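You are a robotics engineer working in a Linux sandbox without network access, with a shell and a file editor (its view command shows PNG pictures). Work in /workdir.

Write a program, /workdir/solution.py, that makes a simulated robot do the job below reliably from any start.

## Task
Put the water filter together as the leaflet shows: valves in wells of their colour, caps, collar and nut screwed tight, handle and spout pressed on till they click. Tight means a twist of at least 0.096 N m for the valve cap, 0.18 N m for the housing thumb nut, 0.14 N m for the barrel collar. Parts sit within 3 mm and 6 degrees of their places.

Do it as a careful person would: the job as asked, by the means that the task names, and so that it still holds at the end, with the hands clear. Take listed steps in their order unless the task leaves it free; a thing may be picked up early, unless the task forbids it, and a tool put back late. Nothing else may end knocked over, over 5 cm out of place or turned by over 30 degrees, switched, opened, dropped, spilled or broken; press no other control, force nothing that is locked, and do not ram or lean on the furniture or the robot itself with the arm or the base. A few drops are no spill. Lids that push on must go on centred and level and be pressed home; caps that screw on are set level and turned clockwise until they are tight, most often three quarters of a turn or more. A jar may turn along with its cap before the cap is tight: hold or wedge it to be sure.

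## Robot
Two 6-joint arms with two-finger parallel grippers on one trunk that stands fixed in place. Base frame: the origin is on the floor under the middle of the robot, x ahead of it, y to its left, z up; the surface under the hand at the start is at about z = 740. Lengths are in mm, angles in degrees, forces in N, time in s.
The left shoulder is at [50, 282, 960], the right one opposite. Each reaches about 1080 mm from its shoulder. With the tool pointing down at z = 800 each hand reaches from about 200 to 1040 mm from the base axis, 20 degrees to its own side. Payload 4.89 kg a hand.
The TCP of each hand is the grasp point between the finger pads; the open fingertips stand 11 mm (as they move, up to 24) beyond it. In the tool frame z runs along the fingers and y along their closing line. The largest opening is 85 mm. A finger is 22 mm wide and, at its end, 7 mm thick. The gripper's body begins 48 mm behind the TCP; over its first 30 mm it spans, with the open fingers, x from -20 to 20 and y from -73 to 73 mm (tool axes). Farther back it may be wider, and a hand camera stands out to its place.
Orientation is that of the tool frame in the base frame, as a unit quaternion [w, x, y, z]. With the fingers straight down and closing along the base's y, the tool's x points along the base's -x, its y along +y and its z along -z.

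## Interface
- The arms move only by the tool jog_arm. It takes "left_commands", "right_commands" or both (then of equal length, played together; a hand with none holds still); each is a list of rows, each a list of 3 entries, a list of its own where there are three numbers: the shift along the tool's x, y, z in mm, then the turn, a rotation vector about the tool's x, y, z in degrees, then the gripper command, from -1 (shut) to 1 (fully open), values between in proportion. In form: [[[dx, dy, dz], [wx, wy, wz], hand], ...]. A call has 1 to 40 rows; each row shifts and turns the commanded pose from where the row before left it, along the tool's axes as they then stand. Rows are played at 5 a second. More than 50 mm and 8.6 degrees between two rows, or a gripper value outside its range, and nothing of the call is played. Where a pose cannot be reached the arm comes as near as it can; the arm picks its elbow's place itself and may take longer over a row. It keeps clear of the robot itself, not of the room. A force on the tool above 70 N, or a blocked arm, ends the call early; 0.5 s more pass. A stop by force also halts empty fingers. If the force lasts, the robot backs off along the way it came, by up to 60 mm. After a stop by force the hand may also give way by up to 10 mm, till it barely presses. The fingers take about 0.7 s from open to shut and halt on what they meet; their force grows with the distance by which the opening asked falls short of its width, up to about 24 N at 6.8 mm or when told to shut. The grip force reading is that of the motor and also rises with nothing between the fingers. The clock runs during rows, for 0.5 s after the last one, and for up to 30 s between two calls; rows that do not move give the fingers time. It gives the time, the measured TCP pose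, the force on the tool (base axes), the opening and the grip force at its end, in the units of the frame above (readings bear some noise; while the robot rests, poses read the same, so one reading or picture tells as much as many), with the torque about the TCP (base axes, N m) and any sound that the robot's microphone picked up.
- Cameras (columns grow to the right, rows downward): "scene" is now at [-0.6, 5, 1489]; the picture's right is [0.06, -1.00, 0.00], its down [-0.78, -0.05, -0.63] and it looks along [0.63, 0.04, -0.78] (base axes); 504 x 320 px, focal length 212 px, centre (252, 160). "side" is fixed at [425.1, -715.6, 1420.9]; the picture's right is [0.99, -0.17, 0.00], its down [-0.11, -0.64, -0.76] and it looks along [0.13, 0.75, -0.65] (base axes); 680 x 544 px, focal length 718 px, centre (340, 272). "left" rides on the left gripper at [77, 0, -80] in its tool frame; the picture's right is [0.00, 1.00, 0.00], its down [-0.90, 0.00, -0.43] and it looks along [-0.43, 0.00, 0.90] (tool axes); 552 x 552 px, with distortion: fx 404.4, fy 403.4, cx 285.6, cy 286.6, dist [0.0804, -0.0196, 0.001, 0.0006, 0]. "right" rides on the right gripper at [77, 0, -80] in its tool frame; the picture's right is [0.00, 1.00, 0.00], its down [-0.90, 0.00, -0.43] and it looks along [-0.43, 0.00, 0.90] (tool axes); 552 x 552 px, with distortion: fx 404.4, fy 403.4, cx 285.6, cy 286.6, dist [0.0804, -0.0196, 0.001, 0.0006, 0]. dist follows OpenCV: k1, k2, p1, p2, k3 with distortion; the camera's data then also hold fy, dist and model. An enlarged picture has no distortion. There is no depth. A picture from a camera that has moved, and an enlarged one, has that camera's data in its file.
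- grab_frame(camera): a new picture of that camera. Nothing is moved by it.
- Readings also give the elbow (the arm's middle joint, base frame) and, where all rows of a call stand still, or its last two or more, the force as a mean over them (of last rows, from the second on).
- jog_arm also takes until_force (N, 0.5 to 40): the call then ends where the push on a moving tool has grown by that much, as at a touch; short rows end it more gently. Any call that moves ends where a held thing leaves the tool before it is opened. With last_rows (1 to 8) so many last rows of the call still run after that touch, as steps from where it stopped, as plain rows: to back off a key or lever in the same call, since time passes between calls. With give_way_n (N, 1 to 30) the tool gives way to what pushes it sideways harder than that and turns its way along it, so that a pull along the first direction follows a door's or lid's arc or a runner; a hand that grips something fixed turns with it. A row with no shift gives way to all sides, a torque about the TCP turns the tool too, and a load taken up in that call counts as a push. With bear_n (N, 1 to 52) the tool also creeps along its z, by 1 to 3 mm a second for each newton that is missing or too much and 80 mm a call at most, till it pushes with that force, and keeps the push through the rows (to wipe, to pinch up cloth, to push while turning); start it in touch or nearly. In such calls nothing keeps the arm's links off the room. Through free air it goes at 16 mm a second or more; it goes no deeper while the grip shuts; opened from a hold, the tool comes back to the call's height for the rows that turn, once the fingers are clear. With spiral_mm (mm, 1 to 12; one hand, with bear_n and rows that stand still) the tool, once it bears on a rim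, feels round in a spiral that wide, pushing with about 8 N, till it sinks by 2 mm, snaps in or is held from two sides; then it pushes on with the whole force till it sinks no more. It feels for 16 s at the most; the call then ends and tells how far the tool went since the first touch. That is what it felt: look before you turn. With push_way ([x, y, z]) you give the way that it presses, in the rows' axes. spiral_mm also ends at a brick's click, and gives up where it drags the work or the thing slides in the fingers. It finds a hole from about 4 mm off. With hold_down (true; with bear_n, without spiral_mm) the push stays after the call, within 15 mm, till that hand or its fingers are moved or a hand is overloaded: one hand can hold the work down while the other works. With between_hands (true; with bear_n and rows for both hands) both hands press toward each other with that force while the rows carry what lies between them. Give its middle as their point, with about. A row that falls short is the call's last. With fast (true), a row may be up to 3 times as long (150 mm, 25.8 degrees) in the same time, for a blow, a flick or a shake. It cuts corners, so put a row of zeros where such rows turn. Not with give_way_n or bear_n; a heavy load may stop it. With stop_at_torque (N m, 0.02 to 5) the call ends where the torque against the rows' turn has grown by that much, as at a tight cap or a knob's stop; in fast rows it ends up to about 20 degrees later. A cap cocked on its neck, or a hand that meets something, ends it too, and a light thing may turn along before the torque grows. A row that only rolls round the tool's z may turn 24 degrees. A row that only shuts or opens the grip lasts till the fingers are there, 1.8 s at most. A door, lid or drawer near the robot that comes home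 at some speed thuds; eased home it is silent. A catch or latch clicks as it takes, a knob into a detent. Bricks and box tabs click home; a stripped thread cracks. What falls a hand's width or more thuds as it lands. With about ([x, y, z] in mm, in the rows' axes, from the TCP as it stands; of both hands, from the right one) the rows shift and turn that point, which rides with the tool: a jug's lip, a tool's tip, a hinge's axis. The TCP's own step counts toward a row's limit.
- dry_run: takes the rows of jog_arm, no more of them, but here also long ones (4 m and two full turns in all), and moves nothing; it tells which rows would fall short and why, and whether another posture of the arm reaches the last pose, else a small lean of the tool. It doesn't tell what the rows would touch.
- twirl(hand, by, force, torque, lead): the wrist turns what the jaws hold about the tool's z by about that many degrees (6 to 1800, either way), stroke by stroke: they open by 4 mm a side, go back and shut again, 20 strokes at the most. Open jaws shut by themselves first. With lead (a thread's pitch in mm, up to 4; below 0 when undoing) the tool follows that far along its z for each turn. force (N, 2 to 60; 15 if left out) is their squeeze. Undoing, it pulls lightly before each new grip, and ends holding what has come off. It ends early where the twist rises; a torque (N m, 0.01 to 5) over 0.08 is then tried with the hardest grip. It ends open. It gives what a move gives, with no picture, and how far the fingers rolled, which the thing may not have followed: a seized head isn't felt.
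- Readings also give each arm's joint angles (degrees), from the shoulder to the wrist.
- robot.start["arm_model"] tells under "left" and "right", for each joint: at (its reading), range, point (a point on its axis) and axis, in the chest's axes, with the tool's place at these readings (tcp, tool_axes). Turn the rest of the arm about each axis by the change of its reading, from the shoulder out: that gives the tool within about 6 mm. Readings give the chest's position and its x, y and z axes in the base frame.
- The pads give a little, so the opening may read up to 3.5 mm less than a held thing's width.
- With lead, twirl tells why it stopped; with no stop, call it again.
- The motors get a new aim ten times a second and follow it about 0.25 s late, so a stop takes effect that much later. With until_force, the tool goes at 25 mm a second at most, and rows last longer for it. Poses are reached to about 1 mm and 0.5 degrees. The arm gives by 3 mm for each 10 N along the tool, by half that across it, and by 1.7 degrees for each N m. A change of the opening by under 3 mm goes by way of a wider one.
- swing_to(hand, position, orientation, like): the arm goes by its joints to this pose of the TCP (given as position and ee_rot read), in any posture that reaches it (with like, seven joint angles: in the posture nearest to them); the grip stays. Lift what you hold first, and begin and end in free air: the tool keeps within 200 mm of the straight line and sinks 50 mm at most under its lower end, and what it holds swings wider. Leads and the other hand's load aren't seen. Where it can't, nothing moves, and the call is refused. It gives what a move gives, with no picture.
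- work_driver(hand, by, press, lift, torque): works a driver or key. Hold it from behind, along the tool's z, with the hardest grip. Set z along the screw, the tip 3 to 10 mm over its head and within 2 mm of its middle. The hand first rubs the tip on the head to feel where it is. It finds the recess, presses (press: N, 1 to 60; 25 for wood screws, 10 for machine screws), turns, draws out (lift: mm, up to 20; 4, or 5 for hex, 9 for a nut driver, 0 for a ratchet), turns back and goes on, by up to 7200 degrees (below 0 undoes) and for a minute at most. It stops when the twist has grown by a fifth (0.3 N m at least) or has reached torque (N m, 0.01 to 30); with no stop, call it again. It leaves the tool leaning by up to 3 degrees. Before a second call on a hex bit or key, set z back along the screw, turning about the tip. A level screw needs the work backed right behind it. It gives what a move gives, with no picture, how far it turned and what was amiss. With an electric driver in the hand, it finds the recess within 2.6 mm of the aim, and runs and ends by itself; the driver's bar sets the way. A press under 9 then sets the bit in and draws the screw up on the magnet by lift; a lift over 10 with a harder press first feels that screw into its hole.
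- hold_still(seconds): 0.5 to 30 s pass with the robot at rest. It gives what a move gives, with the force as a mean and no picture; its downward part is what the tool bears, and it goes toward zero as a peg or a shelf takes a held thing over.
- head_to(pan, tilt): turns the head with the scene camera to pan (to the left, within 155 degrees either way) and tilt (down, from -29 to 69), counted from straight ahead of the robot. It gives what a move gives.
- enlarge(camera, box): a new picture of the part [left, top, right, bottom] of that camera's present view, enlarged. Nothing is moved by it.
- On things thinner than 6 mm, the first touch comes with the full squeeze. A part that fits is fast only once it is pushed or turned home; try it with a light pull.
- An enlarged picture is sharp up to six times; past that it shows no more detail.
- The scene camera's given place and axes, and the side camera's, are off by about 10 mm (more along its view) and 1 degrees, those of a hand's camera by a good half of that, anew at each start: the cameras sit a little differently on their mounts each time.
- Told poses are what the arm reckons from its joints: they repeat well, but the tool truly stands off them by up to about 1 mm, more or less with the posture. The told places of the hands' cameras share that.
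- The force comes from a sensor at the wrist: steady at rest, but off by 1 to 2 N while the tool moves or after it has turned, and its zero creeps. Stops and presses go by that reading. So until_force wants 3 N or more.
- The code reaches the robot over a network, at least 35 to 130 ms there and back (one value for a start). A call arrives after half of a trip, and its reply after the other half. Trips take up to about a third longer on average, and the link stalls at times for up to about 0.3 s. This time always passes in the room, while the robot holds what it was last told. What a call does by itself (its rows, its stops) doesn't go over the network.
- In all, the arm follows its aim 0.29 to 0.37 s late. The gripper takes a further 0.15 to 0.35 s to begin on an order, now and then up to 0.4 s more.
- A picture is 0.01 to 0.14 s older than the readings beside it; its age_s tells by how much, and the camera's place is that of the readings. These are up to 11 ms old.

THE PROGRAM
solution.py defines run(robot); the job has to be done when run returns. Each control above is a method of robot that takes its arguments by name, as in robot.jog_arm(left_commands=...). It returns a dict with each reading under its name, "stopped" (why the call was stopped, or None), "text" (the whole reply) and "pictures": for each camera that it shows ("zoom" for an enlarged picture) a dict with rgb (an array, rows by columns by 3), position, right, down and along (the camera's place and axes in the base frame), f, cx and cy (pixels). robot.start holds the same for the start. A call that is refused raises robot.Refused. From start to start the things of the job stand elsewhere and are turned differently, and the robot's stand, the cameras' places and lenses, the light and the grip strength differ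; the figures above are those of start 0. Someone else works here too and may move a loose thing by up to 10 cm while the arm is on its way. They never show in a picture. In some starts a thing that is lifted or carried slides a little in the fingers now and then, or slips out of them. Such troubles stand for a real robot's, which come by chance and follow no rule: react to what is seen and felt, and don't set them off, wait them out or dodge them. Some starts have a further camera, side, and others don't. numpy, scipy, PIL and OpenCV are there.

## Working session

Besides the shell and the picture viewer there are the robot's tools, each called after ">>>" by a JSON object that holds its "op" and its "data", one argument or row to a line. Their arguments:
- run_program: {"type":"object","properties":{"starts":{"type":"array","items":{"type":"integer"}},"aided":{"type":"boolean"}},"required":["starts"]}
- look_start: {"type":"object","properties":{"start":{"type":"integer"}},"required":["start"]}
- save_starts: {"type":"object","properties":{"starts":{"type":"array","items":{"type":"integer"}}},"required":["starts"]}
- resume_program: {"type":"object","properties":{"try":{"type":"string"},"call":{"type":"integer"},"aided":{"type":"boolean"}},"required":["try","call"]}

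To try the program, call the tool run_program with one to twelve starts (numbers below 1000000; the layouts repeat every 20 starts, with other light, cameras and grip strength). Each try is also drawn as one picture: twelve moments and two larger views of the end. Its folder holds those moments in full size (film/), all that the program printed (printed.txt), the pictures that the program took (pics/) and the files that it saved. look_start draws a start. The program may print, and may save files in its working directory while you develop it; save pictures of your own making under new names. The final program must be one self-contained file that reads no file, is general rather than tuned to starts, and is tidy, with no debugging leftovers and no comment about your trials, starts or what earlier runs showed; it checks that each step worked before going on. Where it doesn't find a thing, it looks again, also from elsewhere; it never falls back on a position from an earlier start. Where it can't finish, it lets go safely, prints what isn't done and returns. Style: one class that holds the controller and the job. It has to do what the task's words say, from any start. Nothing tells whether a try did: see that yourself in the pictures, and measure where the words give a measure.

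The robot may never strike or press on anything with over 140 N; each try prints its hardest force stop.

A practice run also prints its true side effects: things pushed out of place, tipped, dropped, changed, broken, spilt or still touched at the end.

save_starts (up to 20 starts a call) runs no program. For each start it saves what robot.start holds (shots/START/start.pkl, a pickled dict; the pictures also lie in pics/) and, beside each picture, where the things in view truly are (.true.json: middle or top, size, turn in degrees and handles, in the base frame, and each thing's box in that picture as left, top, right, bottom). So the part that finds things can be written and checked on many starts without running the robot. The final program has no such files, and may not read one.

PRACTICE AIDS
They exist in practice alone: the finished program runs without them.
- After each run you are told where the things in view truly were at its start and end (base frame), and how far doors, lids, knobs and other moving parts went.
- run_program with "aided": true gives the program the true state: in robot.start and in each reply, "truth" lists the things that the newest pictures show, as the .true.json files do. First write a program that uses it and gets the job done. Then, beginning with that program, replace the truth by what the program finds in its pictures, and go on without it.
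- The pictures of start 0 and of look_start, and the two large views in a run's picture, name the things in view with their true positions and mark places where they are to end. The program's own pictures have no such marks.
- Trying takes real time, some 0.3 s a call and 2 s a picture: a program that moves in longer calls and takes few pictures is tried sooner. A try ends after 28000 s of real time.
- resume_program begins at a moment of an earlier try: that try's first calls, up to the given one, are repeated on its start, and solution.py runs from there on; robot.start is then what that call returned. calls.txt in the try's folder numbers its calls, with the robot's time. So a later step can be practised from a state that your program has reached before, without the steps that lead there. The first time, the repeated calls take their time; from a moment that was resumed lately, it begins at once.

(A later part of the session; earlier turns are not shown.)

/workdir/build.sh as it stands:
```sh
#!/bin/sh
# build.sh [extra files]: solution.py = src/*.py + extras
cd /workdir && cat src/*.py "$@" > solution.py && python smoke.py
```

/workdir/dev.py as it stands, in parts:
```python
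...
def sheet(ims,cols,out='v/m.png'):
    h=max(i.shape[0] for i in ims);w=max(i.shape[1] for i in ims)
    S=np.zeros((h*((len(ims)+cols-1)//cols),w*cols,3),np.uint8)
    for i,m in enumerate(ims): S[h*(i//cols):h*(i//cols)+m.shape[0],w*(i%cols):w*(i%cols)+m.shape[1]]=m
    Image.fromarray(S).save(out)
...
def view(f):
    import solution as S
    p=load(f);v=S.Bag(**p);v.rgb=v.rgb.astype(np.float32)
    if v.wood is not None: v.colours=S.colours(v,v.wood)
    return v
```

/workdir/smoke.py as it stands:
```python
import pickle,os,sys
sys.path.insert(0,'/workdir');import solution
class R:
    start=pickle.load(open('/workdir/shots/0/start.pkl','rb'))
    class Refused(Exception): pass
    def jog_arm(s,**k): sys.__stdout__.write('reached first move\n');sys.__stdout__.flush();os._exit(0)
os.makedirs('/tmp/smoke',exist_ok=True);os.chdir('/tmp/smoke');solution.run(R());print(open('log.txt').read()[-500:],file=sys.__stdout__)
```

```bash
cd /workdir && ./sec.sh 036_start237 2 | cut -c1-190 | head -60; cat sec.sh; cat mont.py dev.py | head -60
```

```text
===== red valve red well
plan left red valve [696.4 346.2 740. ] tilt 0 aim -91 head 0 cost 6.4 open 29 lean 0 w 13
#56 128.4 r move<soar<park 16 [ 400.2 -483.2 1089.6]  F [-2.1, -0.2, 0.2] T [0.05, -0.31, 0.03] w 26.7 0.1 j6 -33.6 
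#57 131.7 l move<travel<pick 13 [696.2 346.1 954.8]  F [0.0, 0.4, -0.1] T [-0.09, 0.0, 0.01] w 85.2 0.0 j6 4.7 
  pic 22 pick
#59 133.8 l move<pick<pick 6 [695.7 346.1 811.5]  F [-0.1, 0.7, 0.2] T [-0.12, -0.01, 0.0] w 29.1 0.0 j6 4.5 
  pic 23 pick
  fit pick [ 0.39 -1.03 -0.   -0.   -0.    0.  ] m 0.29 sh 1.00
#61 136.6 l move<pick<pick 10 [697.2 344.9 775.6]  F [-0.5, -0.9, 0.7] T [0.12, -0.05, 0.01] w 29.1 0.0 j6 4.6 
#62 137.9 l grip<pick<pick 1 [697.2 344.9 775.6]  F [-0.3, -0.8, 0.3] T [0.12, -0.02, 0.01] w 12.7 21.7 j6 4.6 
#63 139.6 l move<fetch 5 [696.8 344.8 800.4] L[-244.3  100.7   -1.2] F [-0.5, -0.8, -0.3] T [0.1, -0.04, 0.01] w 12.7 21.8 j6 4.6 
#64 143.3 l move<travel<offer 15 [-116.35    2.79   92.8 ] L[ 3.3  2.7 31.2] F [-1.1, -1.5, -0.1] T [0.26, -0.16, -0.03] w 12.7 21.8 j6 -33.2 
  pic 24 offer
  hold [-2.99 -0.07 -3.19] [ -0.   -12.55  -0.  ]
  fit offer [ 1.89  1.31 -0.    0.    0.    0.  ] m 0.62 sh 0.99
#66 144.9 l move<offer 3 [-116.15    3.01   75.1 ] L[ 0.3  0.4 16.9] F [-1.2, -1.2, -0.4] T [0.21, -0.16, -0.07] w 12.7 22.1 j6 -30.3 
#67 146.2 l sink<lower<insert 3 [-116.25    3.2    70.4 ] L[ 0.2  0.6 12.2] F [1.0, 0.3, 0.2] T [-0.05, 0.12, 0.01] w 12.7 21.3 j6 -30.3 
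#68 147.1 l settle<insert 1 [-116.25    3.2    70.5 ] L[ 0.2  0.6 12.3] F [1.0, 0.0, -0.1] T [0.0, 0.14, 0.01] w 12.7 21.7 j6 -30.3 
#69 147.9 l settle<insert 1 [-117.12    1.98   70.7 ] L[-0.7 -0.6 12.5] F [0.9, 0.1, -0.4] T [0.0, 0.09, 0.04] w 12.7 21.5 j6 -30.3 
#70 148.8 l settle<insert 1 [-116.12    2.11   70.4 ] L[ 0.3 -0.5 12.2] F [0.2, -0.2, -0.4] T [0.05, 0.01, -0.01] w 12.7 21.6 j6 -30.2 
#71 149.8 l settle<insert 1 [-116.35    3.1    70.2 ] L[ 0.1  0.5 12. ] F [-0.1, 0.2, -0.7] T [0.0, -0.02, -0.01] w 12.7 22.1 j6 -30.3 
#72 152.2 l sink<lower<insert 13 [-116.15    3.01   62.4 ] L[0.3 0.4 4.2] F [-0.5, 0.3, 1.3] T [-0.1, -0.01, 0.01] w 12.7 22.0 j6 -30.3 STOP 9 the force
#73 153.9 l sink<lower<insert 7 [-116.25    3.     62.3 ] L[0.3 0.4 4.1] F [0.5, 0.0, -0.3] T [0.0, 0.06, -0.01] w 12.7 22.0 j6 -30.3 STOP 5 the force
#74 163.7 l lower<insert 2 [-121.28   -2.26   62.1 ] L[-4.7 -4.9  3.9] F [-2.9, -1.5, 0.8] T [-0.01, 0.24, 0.01] w 12.7 21.8 j6 -31.0 the left tool went since the first touch: [-4.9, 5.1, 0.
  pic 25 lower
  hold [ 1.04  0.15 -2.23] [-0.  0. -0.]
#76 165.1 l sink<lower<insert 6 [-121.19   -2.06   62.  ] L[-5.1 -4.9  6.2] F [-2.8, -0.9, 0.7] T [-0.01, 0.07, 0.0] w 12.7 22.0 j6 -31.1 STOP 2 the force
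#77 182.4 l lower<insert 2 [-125.84   -9.91   62.2 ] L[-10.2 -11.9   6.4] F [5.9, -9.0, 6.6] T [-0.25, -0.15, -0.01] w 12.7 21.7 j6 -31.0 the left tool went since the first touch: [-7.6, 5.0
  pic 26 lower
  hold [-0.41 -0.27  0.61] [-0. -0. -0.]
#79 184.1 l sink<lower<insert 8 [-125.84   -9.81   62.2 ] L[ -9.8 -11.9   5.7] F [0.6, -0.3, 0.8] T [-0.09, -0.03, 0.0] w 12.7 22.6 j6 -31.1 STOP 4 the force
#80 190.5 l lower<insert 2 [-125.81  -10.81   62.  ] L[-10.1 -12.7   5.5] F [0.9, 0.4, 0.3] T [-0.13, -0.01, 0.02] w 12.7 21.9 j6 -31.5 the left tool went since the first touch: [-1.1, -0.2,
  pic 27 lower
  hold [ 0.86  0.05 -0.19] [-0.    1.41 -0.  ]
#82 192.2 l sink<lower<insert 8 [-125.81  -10.81   62.  ] L[-10.8 -13.2   5.9] F [-0.6, -0.2, 0.7] T [0.01, -0.13, -0.05] w 12.7 21.5 j6 -31.5 STOP 5 the force
MISHAP the red valve does not go onto the red well
#83 195.9 l move<back_out<persist 15 [579.5 111.9 994.9] L[-11.3 -12.9 198.8] F [0.1, -0.2, -0.2] T [0.05, 0.02, -0.02] w 12.7 22.1 j6 -31.5 
--- survey
#84 198.8 l move<soar<sweep 11 [ 699.5  370.  1089.6] L[-268.    94.8  293.6] F [-0.2, -0.1, 0.3] T [0.0, -0.02, 0.0] w 12.7 21.9 j6 -6.4 
  pic 28 sweep
#86 201.7 l move<soar<sweep 10 [ 699.2   90.2 1090.9] L[ 11.9 103.7 294.9] F [0.9, 0.5, 0.5] T [-0.09, 0.13, 0.03] w 12.7 22.0 j6 14.6 
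  pic 29 sweep
#88 204.3 l move<soar<sweep 9 [ 449.8   91.2 1091.1] L[  18.6 -151.4  296.9] F [1.3, 0.4, 0.9] T [-0.05, 0.14, 0.04] w 12.7 21.8 j6 18.9 
  pic 30 sweep
#90 207.2 l move<soar<sweep 10 [ 449.6  369.9 1088.6] L[-259.6 -160.6  294.4] F [1.0, -0.5, 0.8] T [0.07, 0.09, -0.03] w 12.7 21.7 j6 -9.0 
  pic 31 sweep
#92 209.6 l move<soar<park 7 [ 400.1  483.1 1090.1] L[-371.7 -200.5  293.5] F [0.3, -0.7, 0.2] T [0.08, 0.03, 0.02] w 12.7 21.5 j6 -33.1 
#93 212.3 r move<soar<sweep 10 [ 699.3 -369.9 1089.6]  F [-2.1, -0.9, 0.2] T [0.14, -0.31, -0.01] w 85.2 0.2 j6 -6.9 
  pic 32 sweep
#95 215.0 r move<soar<sweep 9 [ 701.5  -89.9 1090.5]  F [-2.1, -1.0, 0.5] T [0.14, -0.34, -0.01] w 85.2 0.1 j6 15.1 
  pic 33 sweep
#97 217.7 r move<soar<sweep 9 [ 450.1  -91.1 1090.1]  F [-2.1, -1.4, 0.4] T [0.19, -0.31, -0.07] w 85.2 0.0 j6 18.7 
  pic 34 sweep
#99 220.5 r move<soar<sweep 10 [ 450.7 -370.4 1090.9]  F [-2.3, -1.0, 0.1] T [0.15, -0.31, -0.04] w 85.2 0.1 j6 -8.9 
  pic 35 sweep
#101 231.5 r move<soar<park 7 [ 400.5 -482.9 1090.5]  F [-1.4, -0.2, 0.6] T [0.07, -0.21, 0.03] w 85.2 0.0 j6 -33.3 
#102 235.8 l move<travel<set_aside 18 [489.3 479.5 795.2] L[-367.1  -86.8   -1.1] F [0.4, 0.2, 1.2] T [-0.04, 0.04, 0.03] w 12.7 22.1 j6 -23.3 
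#103 237.7 l sink<set_aside<survey 13 [490.1 479.6 775.2] L[-367.1  -86.   -21.1] F [0.0, -0.6, -0.1] T [0.09, 0.01, -0.02] w 12.7 21.4 j6 -23.2 STOP 7 the force
#104 239.0 l grip<let_go<set_aside 1 [490.2 479.6 775.2]  F [0.2, -0.4, 0.0] T [0.07, 0.04, 0.0] w 26.7 0.0 j6 -23.2 
#105 241.7 l move<let_go<set_aside 10 [499.  478.8 965.2]  F [0.2, -0.1, -0.8] T [0.03, 0.06, -0.02] w 26.7 0.2 j6 -22.7 
#!/bin/sh
# sec.sh run n : n-th section of the log
awk -v N=$2 '/=====/{k++} k==N' runs/$1/log.txt | sed 's/stopped in row \([0-9]*\) ([a-z]* hand): \(the [a-z]*\).*/STOP \1 \2/' | cut -c1-${3:-200}
import sys,pickle,glob
from PIL import Image,ImageDraw
out,cols,size,rot=sys.argv[1],int(sys.argv[2]),int(sys.argv[3]),int(sys.argv[4])
fs=sys.argv[5:]
W=Image.new('RGB',(cols*size,size*((len(fs)+cols-1)//cols)))
for i,f in enumerate(fs):
    im=Image.fromarray(pickle.load(open(f,'rb'))['rgb']) if f.endswith('pkl') else Image.open(f).convert('RGB')
    im=im.rotate(rot); k=size/max(im.size); im=im.resize((int(im.size[0]*k),int(im.size[1]*k)),Image.LANCZOS)
    ImageDraw.Draw(im).text((2,im.size[1]-12),f.split('/')[-1][:-4],fill=(255,0,255))
    W.paste(im,(size*(i%cols),size*(i//cols)))
W.save(out)
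import pickle,glob,sys
from PIL import Image
import numpy as np, cv2
np.set_printoptions(precision=2,suppress=True,linewidth=170)
def load(f): return pickle.load(open(f,'rb'))
def draw(G,view,items,size=500,crop=True):
    px=np.vstack([G['edges_in'](view,s,p).pixels for s,p in items]+[np.zeros((0,2))])
    H,W=view.rgb.shape[:2]
    if crop and len(px):
        lo,hi=px.min(0)-15,px.max(0)+15;c=(lo+hi)/2;w=max(hi-lo);lo=c-w/2
    else: lo=np.zeros(2);w=max(H,W)
    k=size/w
    im=cv2.warpAffine(view.rgb,np.array([[k,0,-lo[0]*k],[0,k,-lo[1]*k]]),(size,size),flags=cv2.INTER_CUBIC)
    im=(255*(im.clip(0,255)/255)**.75).astype(np.uint8)
    for q in (px-lo)*k: cv2.circle(im,(int(q[0]*16),int(q[1]*16)),10,(255,0,255),-1,cv2.LINE_AA,4)
    return im
def sheet(ims,cols,out='v/m.png'):
    h=max(i.shape[0] for i in ims);w=max(i.shape[1] for i in ims)
    S=np.zeros((h*((len(ims)+cols-1)//cols),w*cols,3),np.uint8)
    for i,m in enumerate(ims): S[h*(i//cols):h*(i//cols)+m.shape[0],w*(i%cols):w*(i%cols)+m.shape[1]]=m
    Image.fromarray(S).save(out)
def plane(G,view,o,ex,ey,xr,yr,k,grid=10):
    xs=np.arange(xr[0],xr[1],1/k);ys=np.arange(yr[1],yr[0],-1/k)
    P=np.array(o)+xs[None,:,None]*np.array(ex)+ys[:,None,None]*np.array(ey)
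    im=G['lookup'](view.rgb,G['project'](view,G['carry'](G['inverse'](view.pose),P)))
    im=(255*(im.clip(0,255)/255)**.75).astype(np.uint8)
    ov=im.copy()
    for x in range(int(np.ceil(xr[0]/grid)*grid),int(xr[1]),grid):
        u=int(round((x-xr[0])*k));cv2.line(ov,(u,0),(u,9999),(255,255,255),1);
    for y in range(int(np.ceil(yr[0]/grid)*grid),int(yr[1]),grid):
        u=int(round((yr[1]-y)*k));cv2.line(ov,(0,u),(9999,u),(255,255,255),1)
    im=cv2.addWeighted(im,.7,ov,.3,0)
    for x in range(int(np.ceil(xr[0]/grid)*grid),int(xr[1]),grid): cv2.putText(im,str(x),(int((x-xr[0])*k)+1,10),0,.35,(0,0,0))
    for y in range(int(np.ceil(yr[0]/grid)*grid),int(yr[1]),grid): cv2.putText(im,str(y),(1,int((yr[1]-y)*k)-1),0,.35,(0,0,0))
    return im
def view(f):
    import solution as S
    p=load(f);v=S.Bag(**p);v.rgb=v.rgb.astype(np.float32)
    if v.wood is not None: v.colours=S.colours(v,v.wood)
    return v
```

```bash
cd /workdir && ./build.sh; grep -h mount runs/036_*/log.txt; grep -E "=====|hold|fit offer|fit pick|plan|MISHAP" runs/036_start237/log.txt | cut -c1-75 | awk '/=====/{printf "\n"} {printf "%s |", $0}' | sed 's/  */ /g; s/tilt 0 aim[^|]*//g; s/-*0\. //g' ; python - <<'E'
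from dev import *
import solution as S
G=vars(S);ims=[]
d='runs/036_start237/'
for f in sorted(glob.glob(d+'0*_calibrate.pkl'))[5:]+[d+x for x in ('023_pick.pkl','024_offer.pkl','025_lower.pkl')]:
    v=view(f);ims.append(cv2.resize(np.uint8(v.rgb),(400,400)))
sheet(ims,4)
E
```

```text
reached first move
mount right [1.85 4.69 3.18] [ 0.09 -0.46  0.18] base [616.08 -56.65 740.  ] -88.60720732341714
mount left [ 0.39 -3.45 -4.44] [-0.05 -0.03 -0.22] base [616.6  -56.72 740.  ] -88.89724760556417
mount right [-0.97 -2.46 -0.91] [-0.47  0.03 -0.13] base [698.65  67.59 740.  ] 119.58719513100037
mount left [-4.76 -0.65 -9.67] [ 0.68 -0.28 -0.37] base [698.52  68.34 740.  ] 119.87496700640706
mount right [-4.63 -5.98 -6.78] [ 0.29 -0.22 -0.05] base [530.01  30.27 740.  ] -91.86461602614445
mount left [-5.92  1.95  1.82] [-0.56 -0.05  0.39] base [529.39  30.65 740.  ] -92.01566088068694
mount right [ 2.84  2.04 -4.57] [ 0.53 -0.44 -0.72] base [ 485.96 -114.39  740.  ] -98.77986416120883
mount left [ 0.72 -0.08 -4.66] [-0.23 -0.61  0.14] base [ 485.7  -114.88  740.  ] -99.17435466165877
mount right [-3.88  1.28 -5.72] [ 0.24  0.35 -0.15] base [517.05 -81.77 740.  ] 114.29547706261826
mount left [ 1.41 -5.68 -1.82] [ 0.21 -0.51  0.07] base [517.84 -81.86 740.  ] 114.44439872523773
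mount right [-0.42 -1.88 12.03] [0.5  0.38 0.42] base [606.64 -31.83 740.  ] -90.27323686981117
mount left [5.17 1.82 1.21] [0.04 0.18 0.65] base [606.55 -32.37 740.  ] -90.38585792381295
mount right [ 0.31  1.59 -4.  ] [ 0.14 -0.27 -0.54] base [509.11  81.5  740.  ] -91.1073145381288
mount left [ 5.44 -1.85 -4.67] [-0.35  0.08 -0.23] base [508.74  81.7  740.  ] -91.16129826058581
mount right [-5.07  5.58 -6.2 ] [-0.63  0.9  -0.28] base [584.11 -15.02 740.  ] -91.72595675648034
mount left [ 1.35  2.07 -0.8 ] [ 0.56  0.29 -0.3 ] base [584.86 -14.56 740.  ] -91.99109067195278
mount right [-2.78 -3.66 -2.21] [ 0.21  0.7  -0.23] base [572.16   2.57 740.  ] -88.02677744240931
mount left [ 2.56  1.92 12.19] [0.02 0.2  0.06] base [572.22   2.46 740.  ] -88.21517563081693
mount right [ 2.04 -9.01 10.86] [ 0.27  0.32 -0.16] base [431.09  63.17 740.  ] -91.20116899545117
mount left [-0.72  2.33 -0.45] [ 0.74 -0.37  0.29] base [430.6   63.33 740.  ] -91.41348406275931
mount right [0.45 0.32 0.54] [ 0.01 -0.27  0.21] base [647.64   0.73 740.  ] 75.8325460970495
mount left [ 5.27 -0.98 -4.83] [ 0.54 -0.55  0.43] base [647.56   0.68 740.  ] 75.45643212817406
mount right [-4.01 -0.16  3.76] [ 0.38 -0.18  0.17] base [444.73  39.57 740.  ] -86.98854681264947
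mount left [-4.6  -0.67  2.01] [-0.43  0.11  0.15] base [444.51  39.28 740.  ] -87.20088023450414

===== blue valve blue well |plan right blue valve [442.7 78.8 74] | fit pick [-1.41 -0.66 ] m 0.91 sh 1.00 | hold [-0.26 -0.56 -0.51] [ -0.] | fit offer [-1.07 -0.18 ] m 0.54 sh 0.93 |
===== red valve red well |plan left red valve [696.4 346.2 74] | fit pick [ 0.39 -1.03 ] m 0.29 sh 1.00 | hold [-2.99 -0.07 -3.19] [ -12.55 ] | fit offer [ 1.89 1.31 ] m 0.62 sh 0.99 | hold [ 1.04 0.15 -2.23] [-0.] | hold [-0.41 -0.27 0.61] [-0.] | hold [ 0.86 0.05 -0.19] [1.41 ] |MISHAP the red valve does not go onto the red well |plan left red valve [485.3 479.7 74] | fit pick [ 1.55 -1.05 ] m 0.30 sh 1.00 | hold [-2.54 0.45 -3.55] [ -12.6 ] | fit offer [-0.26 0.3 ] m 0.14 sh 1.00 |MISHAP the red well is not where it was |plan left red valve [484.9 481.2 74] | fit pick [-2.51 -0.38 ] m 0.67 sh 1.00 | hold [-0.65 0.23 1.01] [0.] | fit offer [ 0.13 0.44 ] m 0.62 sh 0.97 |
===== valve cap blue well |plan left valve cap [672.9 168.2 74] | fit pick [ 0.93 -1.87 0.04] m 0.68 sh 1.00 | hold [-0.52 0.32 0.36] [ -0.] | fit offer [-0.74 0.04 ] m 0.52 sh 1.00 |
===== valve cap red well |plan left valve cap [630.1 299.2 74] | fit pick [-0.66 0.13 0.04] m 0.65 sh 1.00 | hold [-0.51 -0.38 0.21] [0.] | fit offer [ 1.35 -0.29 ] m 0.51 sh 1.00 |
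===== seal rod |plan right seal [ 487. -141.9 757.8] | fit pick [-2.08 0.04 0.04] m 0.77 sh 1.00 | hold [-0.44 -0.04 0.18] [-0.] | fit offer [-2.3 -0.04 ] m 0.70 sh 1.00 |
===== carbon core rod |plan right carbon core [ 405.4 -257.7 74] | fit pick [-1.48 0.29 0.01] m 0.70 sh 1.00 | hold [-0.44 -0.12 0.56] [ -0.] | fit offer [ 0.1 -0.02 ] m 0.65 sh 0.77 |
===== ceramic element rod |plan right ceramic element [672.5 -26.3 74] | fit pick [ 1.24 -0.39 0.06] m 0.82 sh 1.00 | hold [-0.21 0.05 -0.24] [ -0.] | fit offer [-0.63 -0.11 ] m 0.65 sh 0.83 |
===== seal rod |plan right seal [ 488.3 -211.5 757.8] | fit pick [-0.48 -0.5 0.05] m 0.77 sh 1.00 | hold [-0.5 0.15 0.41] [0.] | fit offer [-0.45 0.62 ] m 0.87 sh 0.78 |
===== filter housing rod |plan right filter housing [ 608.1 -226.4 74] | fit pick [-0.63 0.21 0.07] m 0.57 sh 1.00 | hold [-0.64 0.24 0.37] [ -0.] | fit offer [-0.51 0.07 ] m 0.85 sh 0.71 |
===== housing thumb nut rod |plan right housing thumb nut [ 623.9 -311.7 74] | fit pick [ 0.99 -0.33 0.02] m 0.58 sh 1.00 | hold [-0.3 0.27 0.41] [ -0.] | fit offer [-0.21 -0.18 ] m 0.79 sh 0.67 |
===== piston barrel |plan left piston [757.5 206.9 75] | fit pick [ 1.24 -1.51 0.01] m 0.67 sh 1.00 | hold [-0.54 -0.33 0.22] [ -0.] | fit offer [ 2.51 0.31 ] m 0.91 sh 0.76 |
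===== barrel collar barrel |plan left barrel collar [550.5 234.3 74] | fit pick [ 1.21 -0.05 0.04] m 0.52 sh 1.00 | hold [-0.8 -0.37 1.07] [-0.] | fit offer [-0.05 -0.22 ] m 0.71 sh 0.86 |
===== pump handle barrel |plan left pump handle [465.1 167.2 74] | fit pick [-0.14 0.2 0.08] m 0.70 sh 1.00 | hold [-0.34 0.24 0.4 ] [0.] | fit offer [ 0.17 0.17 ] m 0.56 sh 0.85 |
===== spout nipple |plan right spout [ 730.3 -210.6 74] | fit pick [ 2.46 -0.12 -0.34] m 0.70 sh 1.00 | hold [-0.22 0.65 0.68] [ 0.02 0.59] | fit offer [-1.61 0.49 ] m 0.53 sh 1.00 |
```

View /workdir/v/m.png

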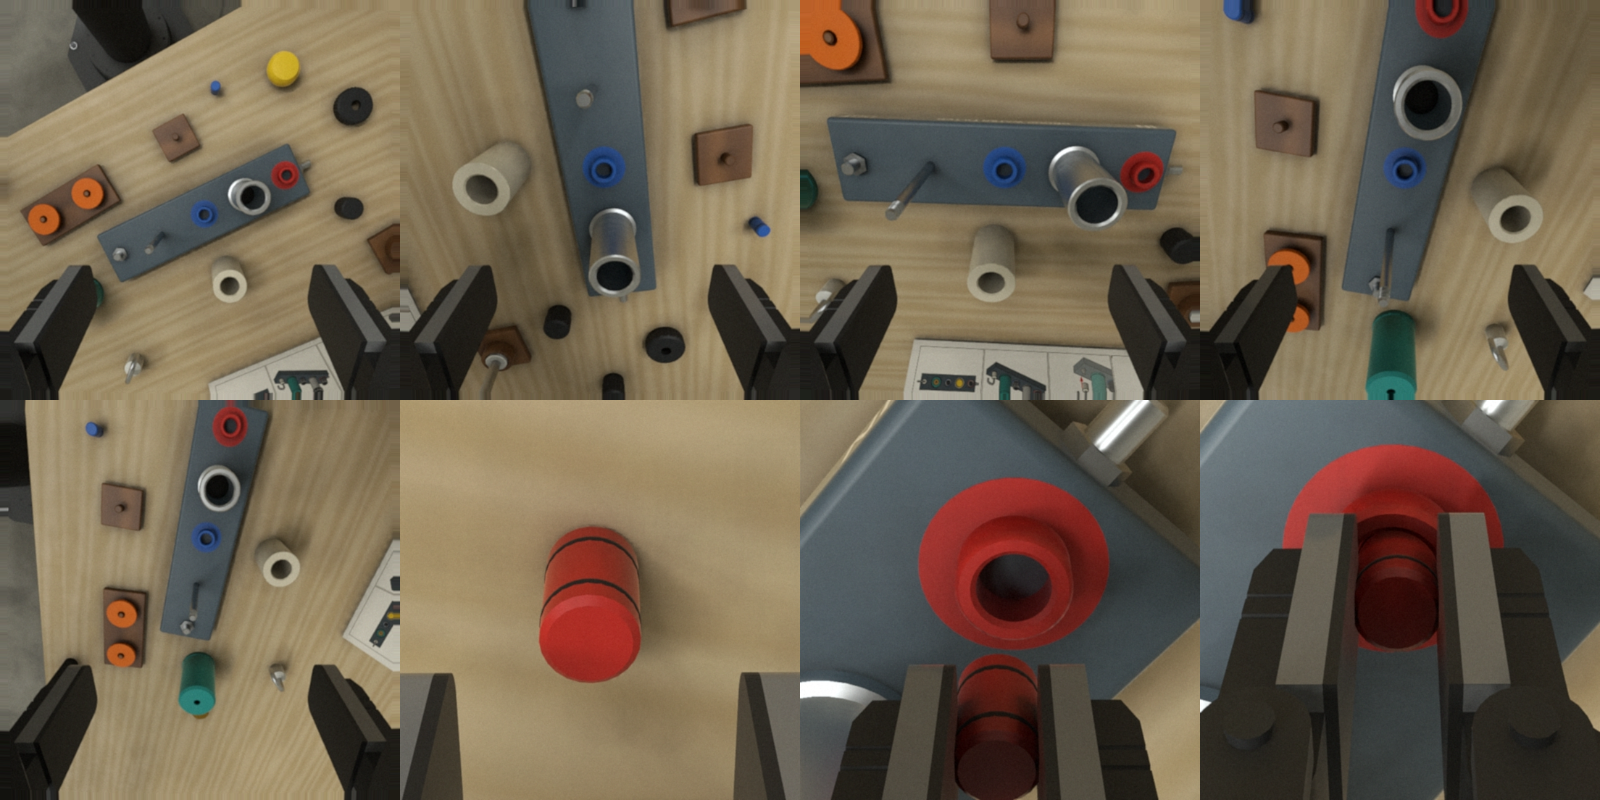

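```bash
cd /workdir && cat src/c_edges.py
```

```text
# ---------------------------------------------------------------- fitting shapes to pictures


def make_view(picture):
    """A picture freed of distortion, with the place that its camera is told to have."""
    rgb = np.asarray(picture["rgb"], np.float32)
    free = np.ones(rgb.shape[:2], np.uint8)
    f, cx, cy = picture["f"], picture["cx"] - 0.5, picture["cy"] - 0.5
    if picture.get("dist") is not None:
        lens = np.array([[f, 0, cx], [0, picture.get("fy", f), cy], [0, 0, 1]])
        ideal = np.array([[f, 0, cx], [0, f, cy], [0, 0, 1]])
        maps = cv2.initUndistortRectifyMap(lens, np.array(picture["dist"], float), None, ideal,
                                           rgb.shape[1::-1], cv2.CV_32FC1)
        rgb = cv2.remap(rgb, *maps, cv2.INTER_CUBIC, borderMode=cv2.BORDER_REPLICATE).clip(0, 255)
        free = cv2.remap(free, *maps, cv2.INTER_NEAREST)
    axes = Rotation.from_matrix(np.c_[picture["right"], picture["down"], picture["along"]]).as_matrix()
    told = frame(picture["position"], axes)
    return Bag(rgb=rgb, f=f, centre=np.array([cx, cy]), told=told, pose=told, free=free)


def project(view, points):
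    """Pixels of points given in the camera's frame."""
    return view.centre + view.f * points[..., :2] / np.maximum(points[..., 2:], 1.0)


def scale(view, place):
    """Pixels to a millimetre at a place."""
    return view.f / np.linalg.norm(place - view.pose[:3, 3])


def lookup(image, pixels, smooth=True):
    """Values of an image at pixels of any array shape; zero outside of it."""
    flat = pixels.reshape(-1, 2).astype(np.float32)
    grid = np.resize(flat, (len(flat) // 1024 + 1, 1024, 2))
    found = cv2.remap(image, grid, None, cv2.INTER_LINEAR if smooth else cv2.INTER_NEAREST)
    return found.reshape((-1,) + image.shape[2:])[:len(flat)].reshape(pixels.shape[:-1] + image.shape[2:])


def unhidden(shape, points, eye):
    """Which points are not behind a turned body of the shape, seen from the eye."""
    cones = [(x, *a, *b) for x, profile in shape.lathes + shape.hiders for a, b in zip(profile, profile[1:])]
    x, r0, z0, r1, z1 = np.array(cones, float).T
    z1 = np.where(z1 == z0, z0 + 1e-3, z1)
    ray = unit(eye - points)
    px, py, pz = points[:, :1] - x, points[:, 1:2], points[:, 2:]
    dx, dy, dz = ray[:, :1], ray[:, 1:2], ray[:, 2:]
    slope = (r1 - r0) / (z1 - z0)
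    radius = r0 + slope * (pz - z0)
    a = dx ** 2 + dy ** 2 - (slope * dz) ** 2 + 1e-12
    b = px * dx + py * dy - radius * slope * dz
    square = b ** 2 - a * (px ** 2 + py ** 2 - radius ** 2)
    hit = np.zeros(square.shape, bool)
    for sign in (-1, 1):
        way = (-b + sign * np.sqrt(np.maximum(square, 0))) / a
        share = (pz + way * dz - z0) / (z1 - z0)
        hit |= (square > 0) & (way > 0.3) & (share >= 0) & (share <= 1)
    return ~hit.any(1)


def outline(shape, eye, spacing):
    """Points and directions of the edges that a shape shows to an eye, in the shape's frame."""
    points, ways = [], []
    for x, profile in shape.lathes:
        for r, z in set(profile):
            if r > 0:
                angle = np.linspace(0, 2 * np.pi, max(12, int(6.3 * r / spacing)), endpoint=False)
                points.append(np.c_[x + r * np.cos(angle), r * np.sin(angle), z + 0 * angle])
                ways.append(np.c_[-np.sin(angle), np.cos(angle), 0 * angle])
        far, bearing = np.hypot(eye[0] - x, eye[1]), np.arctan2(eye[1], eye[0] - x)
        for (r0, z0), (r1, z1) in zip(profile, profile[1:]):
            level = r0 + (r1 - r0) * (eye[2] - z0) / max(z1 - z0, 1e-6)
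            if z1 - z0 > 2 and abs(level) < far:
                for angle in bearing + np.arccos(level / far) * np.array([-1, 1]):
                    low, high = (np.array([x + r * np.cos(angle), r * np.sin(angle), z])
                                 for r, z in ((r0, z0), (r1, z1)))
                    count = max(1, int((z1 - z0) * far / np.hypot(far, eye[2] - z0) / spacing))
                    points.append(low + np.outer((np.arange(count) + 0.5) / count, high - low))
                    ways.append(np.tile(unit(high - low), (count, 1)))
    for radius, path in shape.tubes:
        middle, way = (path[1:] + path[:-1]) / 2, unit(np.diff(path, axis=0))
        side = radius * unit(np.cross(way, eye - middle))
        points += [middle + side, middle - side]
        ways += [way, way]
    points, ways = np.vstack(points), np.vstack(ways)
    seen = unhidden(shape, points, eye)
    return points[seen], ways[seen]


def edges_in(view, shape, pose):
    """Visible edge points of a shape at a pose in the camera's frame, their pixels and normals."""
    eye = inverse(pose)[:3, 3]
    points, ways = outline(shape, eye, max(0.7, 1.5 * np.linalg.norm(eye) / view.f))
    pixels = project(view, carry(pose, points))
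    along = unit(project(view, carry(pose, points + 0.1 * ways)) - pixels)
    inside = ((pixels > 5) & (pixels < np.array(view.free.shape[::-1]) - 6)).all(1)
    keep = inside & (lookup(view.free, pixels, False) > 0)
    return Bag(points=points[keep], pixels=pixels[keep], normals=along[keep][:, ::-1] * [1, -1],
               share=keep.mean() if len(keep) else 0.0)


def contrast(before, after):
    """Strength of the step between two colours, weighted up in the dark."""
    return np.linalg.norm(after - before, axis=-1) / np.sqrt((after + before).mean(-1) / 2 + 12)


def crossings(view, edges, reach):
    """Offsets along each normal of the four strongest steps in colour (far off where there is none)."""
    offsets = np.arange(-reach - 1.5, reach + 1.6, 0.5)
    line = edges.pixels[:, None] + offsets[:, None] * edges.normals[:, None]
    beside = edges.normals[:, None, ::-1] * [1, -1]
    colour = sum(lookup(view.rgb, line + k * beside) for k in (-1.2, 0, 1.2)) / 3
    power = contrast(colour[:, :-4], colour[:, 4:])
    left, middle, right = power[:, :-2], power[:, 1:-1], power[:, 2:]
    around = cv2.dilate(middle, np.ones((1, 11), np.uint8))
    peak = (middle >= left) & (middle > right) & (middle > 1.0) & (middle > 0.3 * around)
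    place = offsets[3:-3] + 0.25 * (left - right) / np.minimum(left - 2 * middle + right, -1e-6)
    best = np.argsort(-middle * peak, axis=1)[:, :4]
    return (np.take_along_axis(np.where(peak, place, 99.0), best, 1),
            np.take_along_axis(np.minimum(middle / 3.0, 1.0), best, 1))


def fit(sights, start, leeway, reaches=(4, 2.5), mean=None):
    """Parameters that lay the shapes' edges on the pictures' edges.

    Each sight is (view, shape, function from the parameters to the shape's pose in the camera's
    frame). Leeway is how far each parameter may be expected to lie from its mean.
    """
    x, leeway = np.array(start, float), np.array(leeway, float)
    mean = x.copy() if mean is None else np.array(mean, float)
    result = Bag(x=x, match=0.0, share=0.0, count=0)
    for reach in reaches:
        slopes, places, powers, shares = [], [], [], []
        for view, shape, pose_of in sights:
            edges = edges_in(view, shape, pose_of(x))
            shares.append(edges.share)
            if len(edges.points) < 8:
                continue
            moved = [project(view, carry(pose_of(x + 0.01 * e), edges.points)) for e in np.eye(len(x))]
            slopes.append(np.stack([((m - edges.pixels) * edges.normals).sum(1) / 0.01 for m in moved], 1))
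            place, power = crossings(view, edges, reach)
            places.append(place)
            powers.append(power)
        if not slopes:
            return result
        slope, place, power = np.vstack(slopes), np.vstack(places), np.vstack(powers)
        change, rows = np.zeros(len(x)), np.arange(len(slope))
        for width in np.geomspace(reach / 2, 0.5, 8):
            miss = place - (slope @ change)[:, None]
            weights = power / (1 + (miss / width) ** 2) ** 2
            pick = weights.argmax(1)
            weight = 2.0 * weights[rows, pick]
            normal = slope.T @ (slope * weight[:, None]) + np.diag(leeway ** -2)
            change = np.linalg.solve(normal, slope.T @ (weight * place[rows, pick]) + (mean - x) / leeway ** 2)
        x = x + change
        result = Bag(x=x, match=float((np.abs(miss).min(1) < 0.9).mean()), share=float(np.mean(shares)),
                     count=len(miss))
    return result


def refine(views, shape, pose, leeway, reach=3.0):
    """The pose near a given one that fits the views best.

    Leeway gives the shifts and the turns about the base axes that may be expected, reach how far
    (mm) the edges may lie off.
    """
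    pivot = carry(pose, shape.middle)

    def moved(x):
        return frame(pivot + x[:3], spin(x[3:])) @ frame(-pivot) @ pose

    widest = max(4.0, reach * max(scale(view, pivot) for view in views))
    result = fit([(view, shape, lambda x, eye=inverse(view.pose): eye @ moved(x)) for view in views], np.zeros(6),
                 np.maximum(leeway, 1e-3), np.geomspace(widest, 2.5, 2 + int(np.log2(widest / 3))))
    result.pose = moved(result.x)
    return result


def support(view, shape, pose, shifts, blur):
    """How well a picture's edges bear out a shape at each of some shifts."""
    eye = inverse(view.pose)
    edges = edges_in(view, shape, eye @ frame(shifts.mean(0)) @ pose)
    if len(edges.points) < 12:
        return np.zeros(len(shifts))
    some = slice(None, None, len(edges.points) // 150 + 1)
    pixels = project(view, carry(eye @ pose, edges.points[some]) + (shifts @ eye[:3, :3].T)[:, None])
    side = max(1.3, blur * scale(view, pose[:3, 3])) * edges.normals[some]
    power = contrast(lookup(view.rgb, pixels - side), lookup(view.rgb, pixels + side))
    return (power ** 2 / (power ** 2 + 5.0)).mean(1)


def slide(views, shape, pose, shifts, blur=1.3):
    """That shift of a shape which the views bear out best."""
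    scores = sum(support(view, shape, pose, shifts, blur) for view in views)
    return Bag(match=scores.max(), pose=frame(shifts[scores.argmax()]) @ pose)


def ranked(fits):
    """Fits with the best first."""
    return sorted(fits, key=lambda found: -found.match)


def best_of(fits):
    return max(fits, key=lambda found: found.match, default=Bag(match=0.0))


def cover(view, pose, *hulls):
    """Mask of the pixels covered by convex bodies, each given by its points in a frame."""
    mask = np.zeros_like(view.free)
    for points in hulls:
        pixels = project(view, carry(inverse(view.pose) @ pose, points)).clip(-9999, 9999)
        cv2.fillConvexPoly(mask, cv2.convexHull(pixels.round().astype(np.int32)), 1)
    return mask


def silhouette(view, shape, pose, flats=True):
    """Mask of the pixels that the turned bodies of a shape cover, with or without their flat rings."""
    return cover(view, pose, *(np.vstack([circle(r, 32) + (x, 0, z) for r, z in (a, b)])
                               for x, profile in shape.lathes for a, b in zip(profile, profile[1:])
                               if flats or a[1] != b[1]))
```

```bash
cd /workdir && ./sec.sh 036_start233 11 150 | grep -v "sweep\|park\|surround" | head -42; echo; ./sec.sh 036_start238 14 150 | grep -v "sweep\|park\|surround" | head -50
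```

```text
===== piston barrel
plan left piston [609.7 155.5 750. ] tilt 0 aim 65 head -0 cost 6.4 open 28 lean 0 w 12
#540 874.7 l move<travel<pick 14 [609.5 155.3 955.2]  F [-2.4, -0.5, 1.6] T [-0.02, -0.3, 0.02] w 84.7 0.0 j6 2.8 
  pic 58 pick
#542 876.8 l move<pick<pick 3 [610.  155.2 911.9]  F [-2.0, -0.5, 1.8] T [-0.01, -0.25, 0.02] w 28.5 0.1 j6 3.0 
  pic 59 pick
  fit pick [ 0.38 -0.38 -0.    0.   -0.    0.01] m 0.66 sh 1.00
#544 880.2 l move<pick<pick 13 [609.9 155.3 858.2]  F [0.1, 0.0, -0.1] T [0.0, 0.01, 0.0] w 28.5 0.0 j6 3.3 
#545 881.5 l grip<pick<pick 1 [609.9 155.3 858.2]  F [-0.1, -0.2, 0.1] T [0.02, -0.01, -0.01] w 12.2 36.4 j6 3.3 
#546 883.1 l move<fetch 5 [610.  156.2 882.9] L[-225.1   83.9    8.7] F [-0.4, 0.2, -0.9] T [-0.03, -0.03, -0.01] w 11.8 36.6 j6 3.2 
#547 886.9 l move<travel<offer 15 [-67.32   6.38 231.3 ] L[-7.6  6.7 97.1] F [1.8, 1.1, -2.1] T [-0.04, 0.18, -0.02] w 11.8 36.9 j6 76.1 
  pic 60 offer
MISHAP the piston could not be made out in the fingers
#549 888.5 l move<back_out<persist 4 [500.8 -48.1 994.3] L[ -7.4   6.2 120.1] F [1.1, 0.5, -2.0] T [-0.03, 0.13, -0.01] w 11.8 36.9 j6 76.1 
--- survey
#568 932.4 l move<travel<set_aside 21 [371.3 239.9 873.5] L[-273.6 -163.4   -0.7] F [0.1, -0.1, 1.0] T [0.02, 0.08, 0.01] w 11.0 37.0 j6 8.7 
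#569 933.4 l sink<set_aside<survey 14 [371.6 239.9 873.6] L[-273.6 -162.9   -0.6] F [0.6, 0.2, 0.6] T [-0.09, -0.02, -0.01] w 11.0 36.7 j6 8.7 STOP 2 
#570 934.7 l grip<let_go<set_aside 1 [371.6 239.9 873.6]  F [0.2, 0.3, -0.3] T [-0.04, 0.04, -0.01] w 24.7 0.1 j6 8.7 
#571 936.5 l move<let_go<set_aside 6 [371.9 239.6 964.7]  F [-0.7, 0.0, -0.8] T [-0.01, -0.09, -0.02] w 24.7 0.0 j6 8.7 
stock [('spout', array([295.,  67., 740.]), 0), ('pump handle', array([332.,  -5., 740.]), 0), ('barrel collar', array([439., 144., 740.]), 0), ('pist
plan left piston [372.3 239.7 740. ] tilt 0 aim -180 head 10 cost 6.4 open 28 lean 0 w 12
#572 938.1 l move<travel<pick 3 [372.1 239.8 954.9]  F [-0.1, 0.4, 0.6] T [-0.07, 0.0, -0.01] w 84.7 0.1 j6 -1.8 
  pic 69 pick
#574 939.7 l move<pick<pick 4 [372.3 239.7 901.4]  F [-0.1, -0.2, 0.2] T [0.02, 0.0, -0.01] w 27.7 0.1 j6 -1.7 
  pic 70 pick
  fit pick [-0.17  1.32 -0.    0.    0.    0.  ] m 0.06 sh 1.00
MISHAP the piston is no longer where it was
#576 940.7 l grip<let_go<back_out 1 [372.3 239.7 901.5]  F [0.0, 0.2, 0.3] T [-0.04, 0.02, -0.02] w 27.7 0.1 j6 -1.7 
#577 942.4 l move<let_go<back_out 5 [372.6 239.7 965. ]  F [-0.1, 0.1, -0.3] T [-0.04, -0.01, -0.01] w 28.1 0.1 j6 -1.8 
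--- survey
on site? no
examine piston [390.3 243.  740.5] tilt 0 aim -143 head 0
examined True [390.4 242.9 739.3] tilt 0 aim 29 head 0 m 0.76
stock [('spout', array([295.,  67., 740.]), 0), ('pump handle', array([332.,  -5., 740.]), 0), ('barrel collar', array([439., 144., 740.]), 0), ('pist
plan left piston [390.6 243.  740. ] tilt 0 aim 29 head 0 cost 6.5 open 28 lean 0 w 12
#612 1055.0 l move<travel<pick 9 [391.3 242.4 954.7]  F [0.6, 0.0, -0.5] T [0.01, 0.07, -0.01] w 84.7 0.1 j6 27.1 
  pic 87 pick
#614 1056.5 l move<pick<pick 4 [390.2 243.1 901.2]  F [0.5, 0.3, -0.2] T [-0.05, 0.06, -0.01] w 28.1 0.0 j6 27.4 
  pic 88 pick
  fit pick [-0.39 -0.04 -0.    0.    0.    0.01] m 0.72 sh 1.00
#616 1059.9 l move<pick<pick 13 [390.2 242.9 849.4]  F [0.0, -0.3, 0.3] T [0.04, 0.0, 0.0] w 28.1 0.2 j6 27.1 
#617 1061.4 l grip<pick<pick 1 [390.2 242.9 849.4]  F [-0.5, -0.2, 0.2] T [0.09, -0.04, 0.0] w 11.8 36.7 j6 27.1 

===== spout nipple
plan right spout [360.8 -52.1 740. ] tilt 0 aim -65 head 140 cost 6.2 open 39 lean 0 w 23
#644 1041.9 r move<travel<pick 15 [361.  -51.9 955.6]  F [0.9, 0.1, -2.9] T [0.15, 0.05, 0.03] w 85.2 0.1 j6 74.8 
  pic 70 pick
#646 1043.7 r move<pick<pick 5 [361.5 -51.9 851. ]  F [0.5, 0.5, -2.7] T [0.11, 0.03, 0.05] w 39.2 0.0 j6 74.5 
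  pic 71 pick
  fit pick [ 0.13 -0.25  0.   -0.   -0.   -0.16] m 0.71 sh 1.00
#648 1048.3 r move<pick<pick 18 [361.  -51.9 774. ]  F [-0.2, 0.2, 0.7] T [-0.03, -0.03, -0.01] w 39.2 0.0 j6 74.9 
#649 1049.8 r grip<pick<pick 1 [361.  -51.9 774. ]  F [-0.1, 0.3, 0.5] T [-0.03, 0.01, -0.01] w 22.8 35.6 j6 74.9 
#650 1051.5 r move<fetch 5 [361.  -52.1 798.9] L[ -79.  -212.2   -1.1] F [0.2, -0.4, -0.1] T [0.05, 0.01, -0.04] w 22.8 35.9 j6 74.9 
#651 1055.7 r move<travel<offer 20 [117.94 -46.2  114.9 ] L[ -9.5 -45.8  54.9] F [0.6, 0.4, 2.7] T [-0.2, 0.11, -0.06] w 0.0 28.1 j6 -72.8 STOP 18 the
MISHAP the spout slipped out of the fingers
#652 1057.0 r grip<let_go<back_out 1 [ 527.9 -118.   855.3]  F [-0.8, 0.1, 2.5] T [-0.15, -0.06, -0.06] w 14.0 0.0 j6 -72.8 
#653 1059.2 r move<let_go<back_out 7 [ 527.7 -118.1  964.8]  F [-0.2, 0.3, 2.5] T [-0.19, 0.01, -0.09] w 14.0 0.1 j6 -72.8 
--- survey
on site? [ 497.  -174.4  749. ] tilt 89 aim 107 head 17
stock [('spout', array([ 497., -174.,  749.]), 89)] missing [] cpu 38
plan right spout [ 497.  -174.4  749. ] tilt 89 aim 107 head 17 cost 11.7 open 39 lean 39 w 23.0
#680 1144.0 r move<travel<pick 16 [ 489.6 -151.6  955. ]  F [1.5, -0.4, -1.7] T [-0.08, 0.11, -0.14] w 84.8 0.1 j6 110.6 
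  pic 84 pick
#682 1146.0 r move<pick<pick 6 [ 489.9 -149.4  811.6]  F [1.4, -0.4, -1.2] T [-0.09, 0.08, -0.1] w 38.8 0.0 j6 110.8 
  pic 85 pick
  fit pick [-0.07  0.44  0.    0.    0.    0.55] m 0.43 sh 1.00
#684 1149.4 r move<pick<pick 12 [ 489.6 -150.4  767.2]  F [-0.6, -0.3, -0.3] T [0.01, -0.04, 0.05] w 38.8 0.0 j6 110.7 
#685 1150.7 r grip<pick<pick 1 [ 489.7 -150.4  767.3]  F [-0.4, -0.1, -0.4] T [-0.02, -0.05, 0.05] w 22.4 35.8 j6 110.5 
#686 1152.5 r move<fetch 5 [ 489.9 -150.3  791.7] L[ 45.1 -79.4   7.4] F [-0.2, 0.0, -0.7] T [-0.05, -0.03, -0.02] w 22.4 36.3 j6 110.5 
#687 1158.3 r move<travel<set_aside 20 [412.5 147.7 847.3] L[-270.4 -139.3   56. ] F [-0.6, 1.8, 2.9] T [-0.13, 0.34, -0.19] w 22.4 36.3 j6 -77.1 
MISHAP the right hand did not get to its place (out of reach)
#688 1161.4 r move<back_out<persist 12 [412.3 148.  995.2] L[-270.5 -139.5  203.9] F [-0.4, 2.4, 2.2] T [-0.26, 0.29, -0.28] w 22.4 35.6 j6 -76.9 
--- survey
#707 1206.0 r move<travel<set_aside 16 [ 451.  -401.   790.2] L[ 271.4 -147.8   -1. ] F [-2.4, 2.3, 2.3] T [-0.21, -0.42, 0.24] w 22.4 35.3 j6 -7.3 
#708 1208.1 r sink<set_aside<survey 14 [ 450.5 -400.9  767.3] L[ 271.2 -148.3  -23.9] F [-0.4, -0.8, 0.6] T [0.09, -0.05, -0.08] w 22.4 35.8 j6 -7.3 S
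#709 1209.4 r grip<let_go<set_aside 1 [ 450.5 -400.9  767.3]  F [-0.1, -0.7, 0.3] T [0.08, -0.04, -0.07] w 36.4 0.1 j6 -7.3 
#710 1212.3 r move<let_go<set_aside 11 [ 485.5 -400.6  964.3]  F [-0.3, -0.5, 0.0] T [0.07, -0.02, -0.06] w 36.4 0.0 j6 -6.8 
stock [('spout', array([ 433., -401.,  740.]), 0)] missing [] cpu 15
plan right spout [ 432.8 -400.7  740. ] tilt 0 aim 171 head 102 cost 6.1 open 39 lean 0 w 23
#711 1214.7 r move<travel<pick 8 [ 432.7 -400.8  956. ]  F [1.6, -1.8, -2.1] T [0.31, 0.15, 0.0] w 85.2 0.0 j6 59.7 
  pic 94 pick
#713 1216.5 r move<pick<pick 5 [ 433.1 -401.4  850.4]  F [0.7, -2.0, -2.0] T [0.34, 0.03, 0.02] w 38.8 0.0 j6 60.3 
  pic 95 pick
  fit pick [ 1.2  -0.34  0.    0.   -0.    2.54] m 0.18 sh 1.00
MISHAP the spout is no longer where it was
#715 1217.9 r grip<let_go<back_out 1 [ 433.2 -401.5  850.6]  F [0.5, -2.0, -2.1] T [0.35, 0.0, 0.03] w 38.8 0.0 j6 60.3 
#716 1220.0 r move<let_go<back_out 7 [ 432.9 -401.3  964.6]  F [0.5, -2.6, -2.8] T [0.41, 0.0, 0.01] w 38.8 0.1 j6 60.3 
--- survey
on site? no
examine spout [ 439.  -399.3  740. ] tilt 1 aim -102 head 107
examined True [ 438.9 -400.4  739.9] tilt 0 aim -30 head 107 m 0.82
stock [('spout', array([ 439., -400.,  740.]), 0)] missing [] cpu 61
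plan right spout [ 438.9 -400.4  740. ] tilt 0 aim -30 head 107 cost 6.3 open 23 lean 0 w 6.86
```

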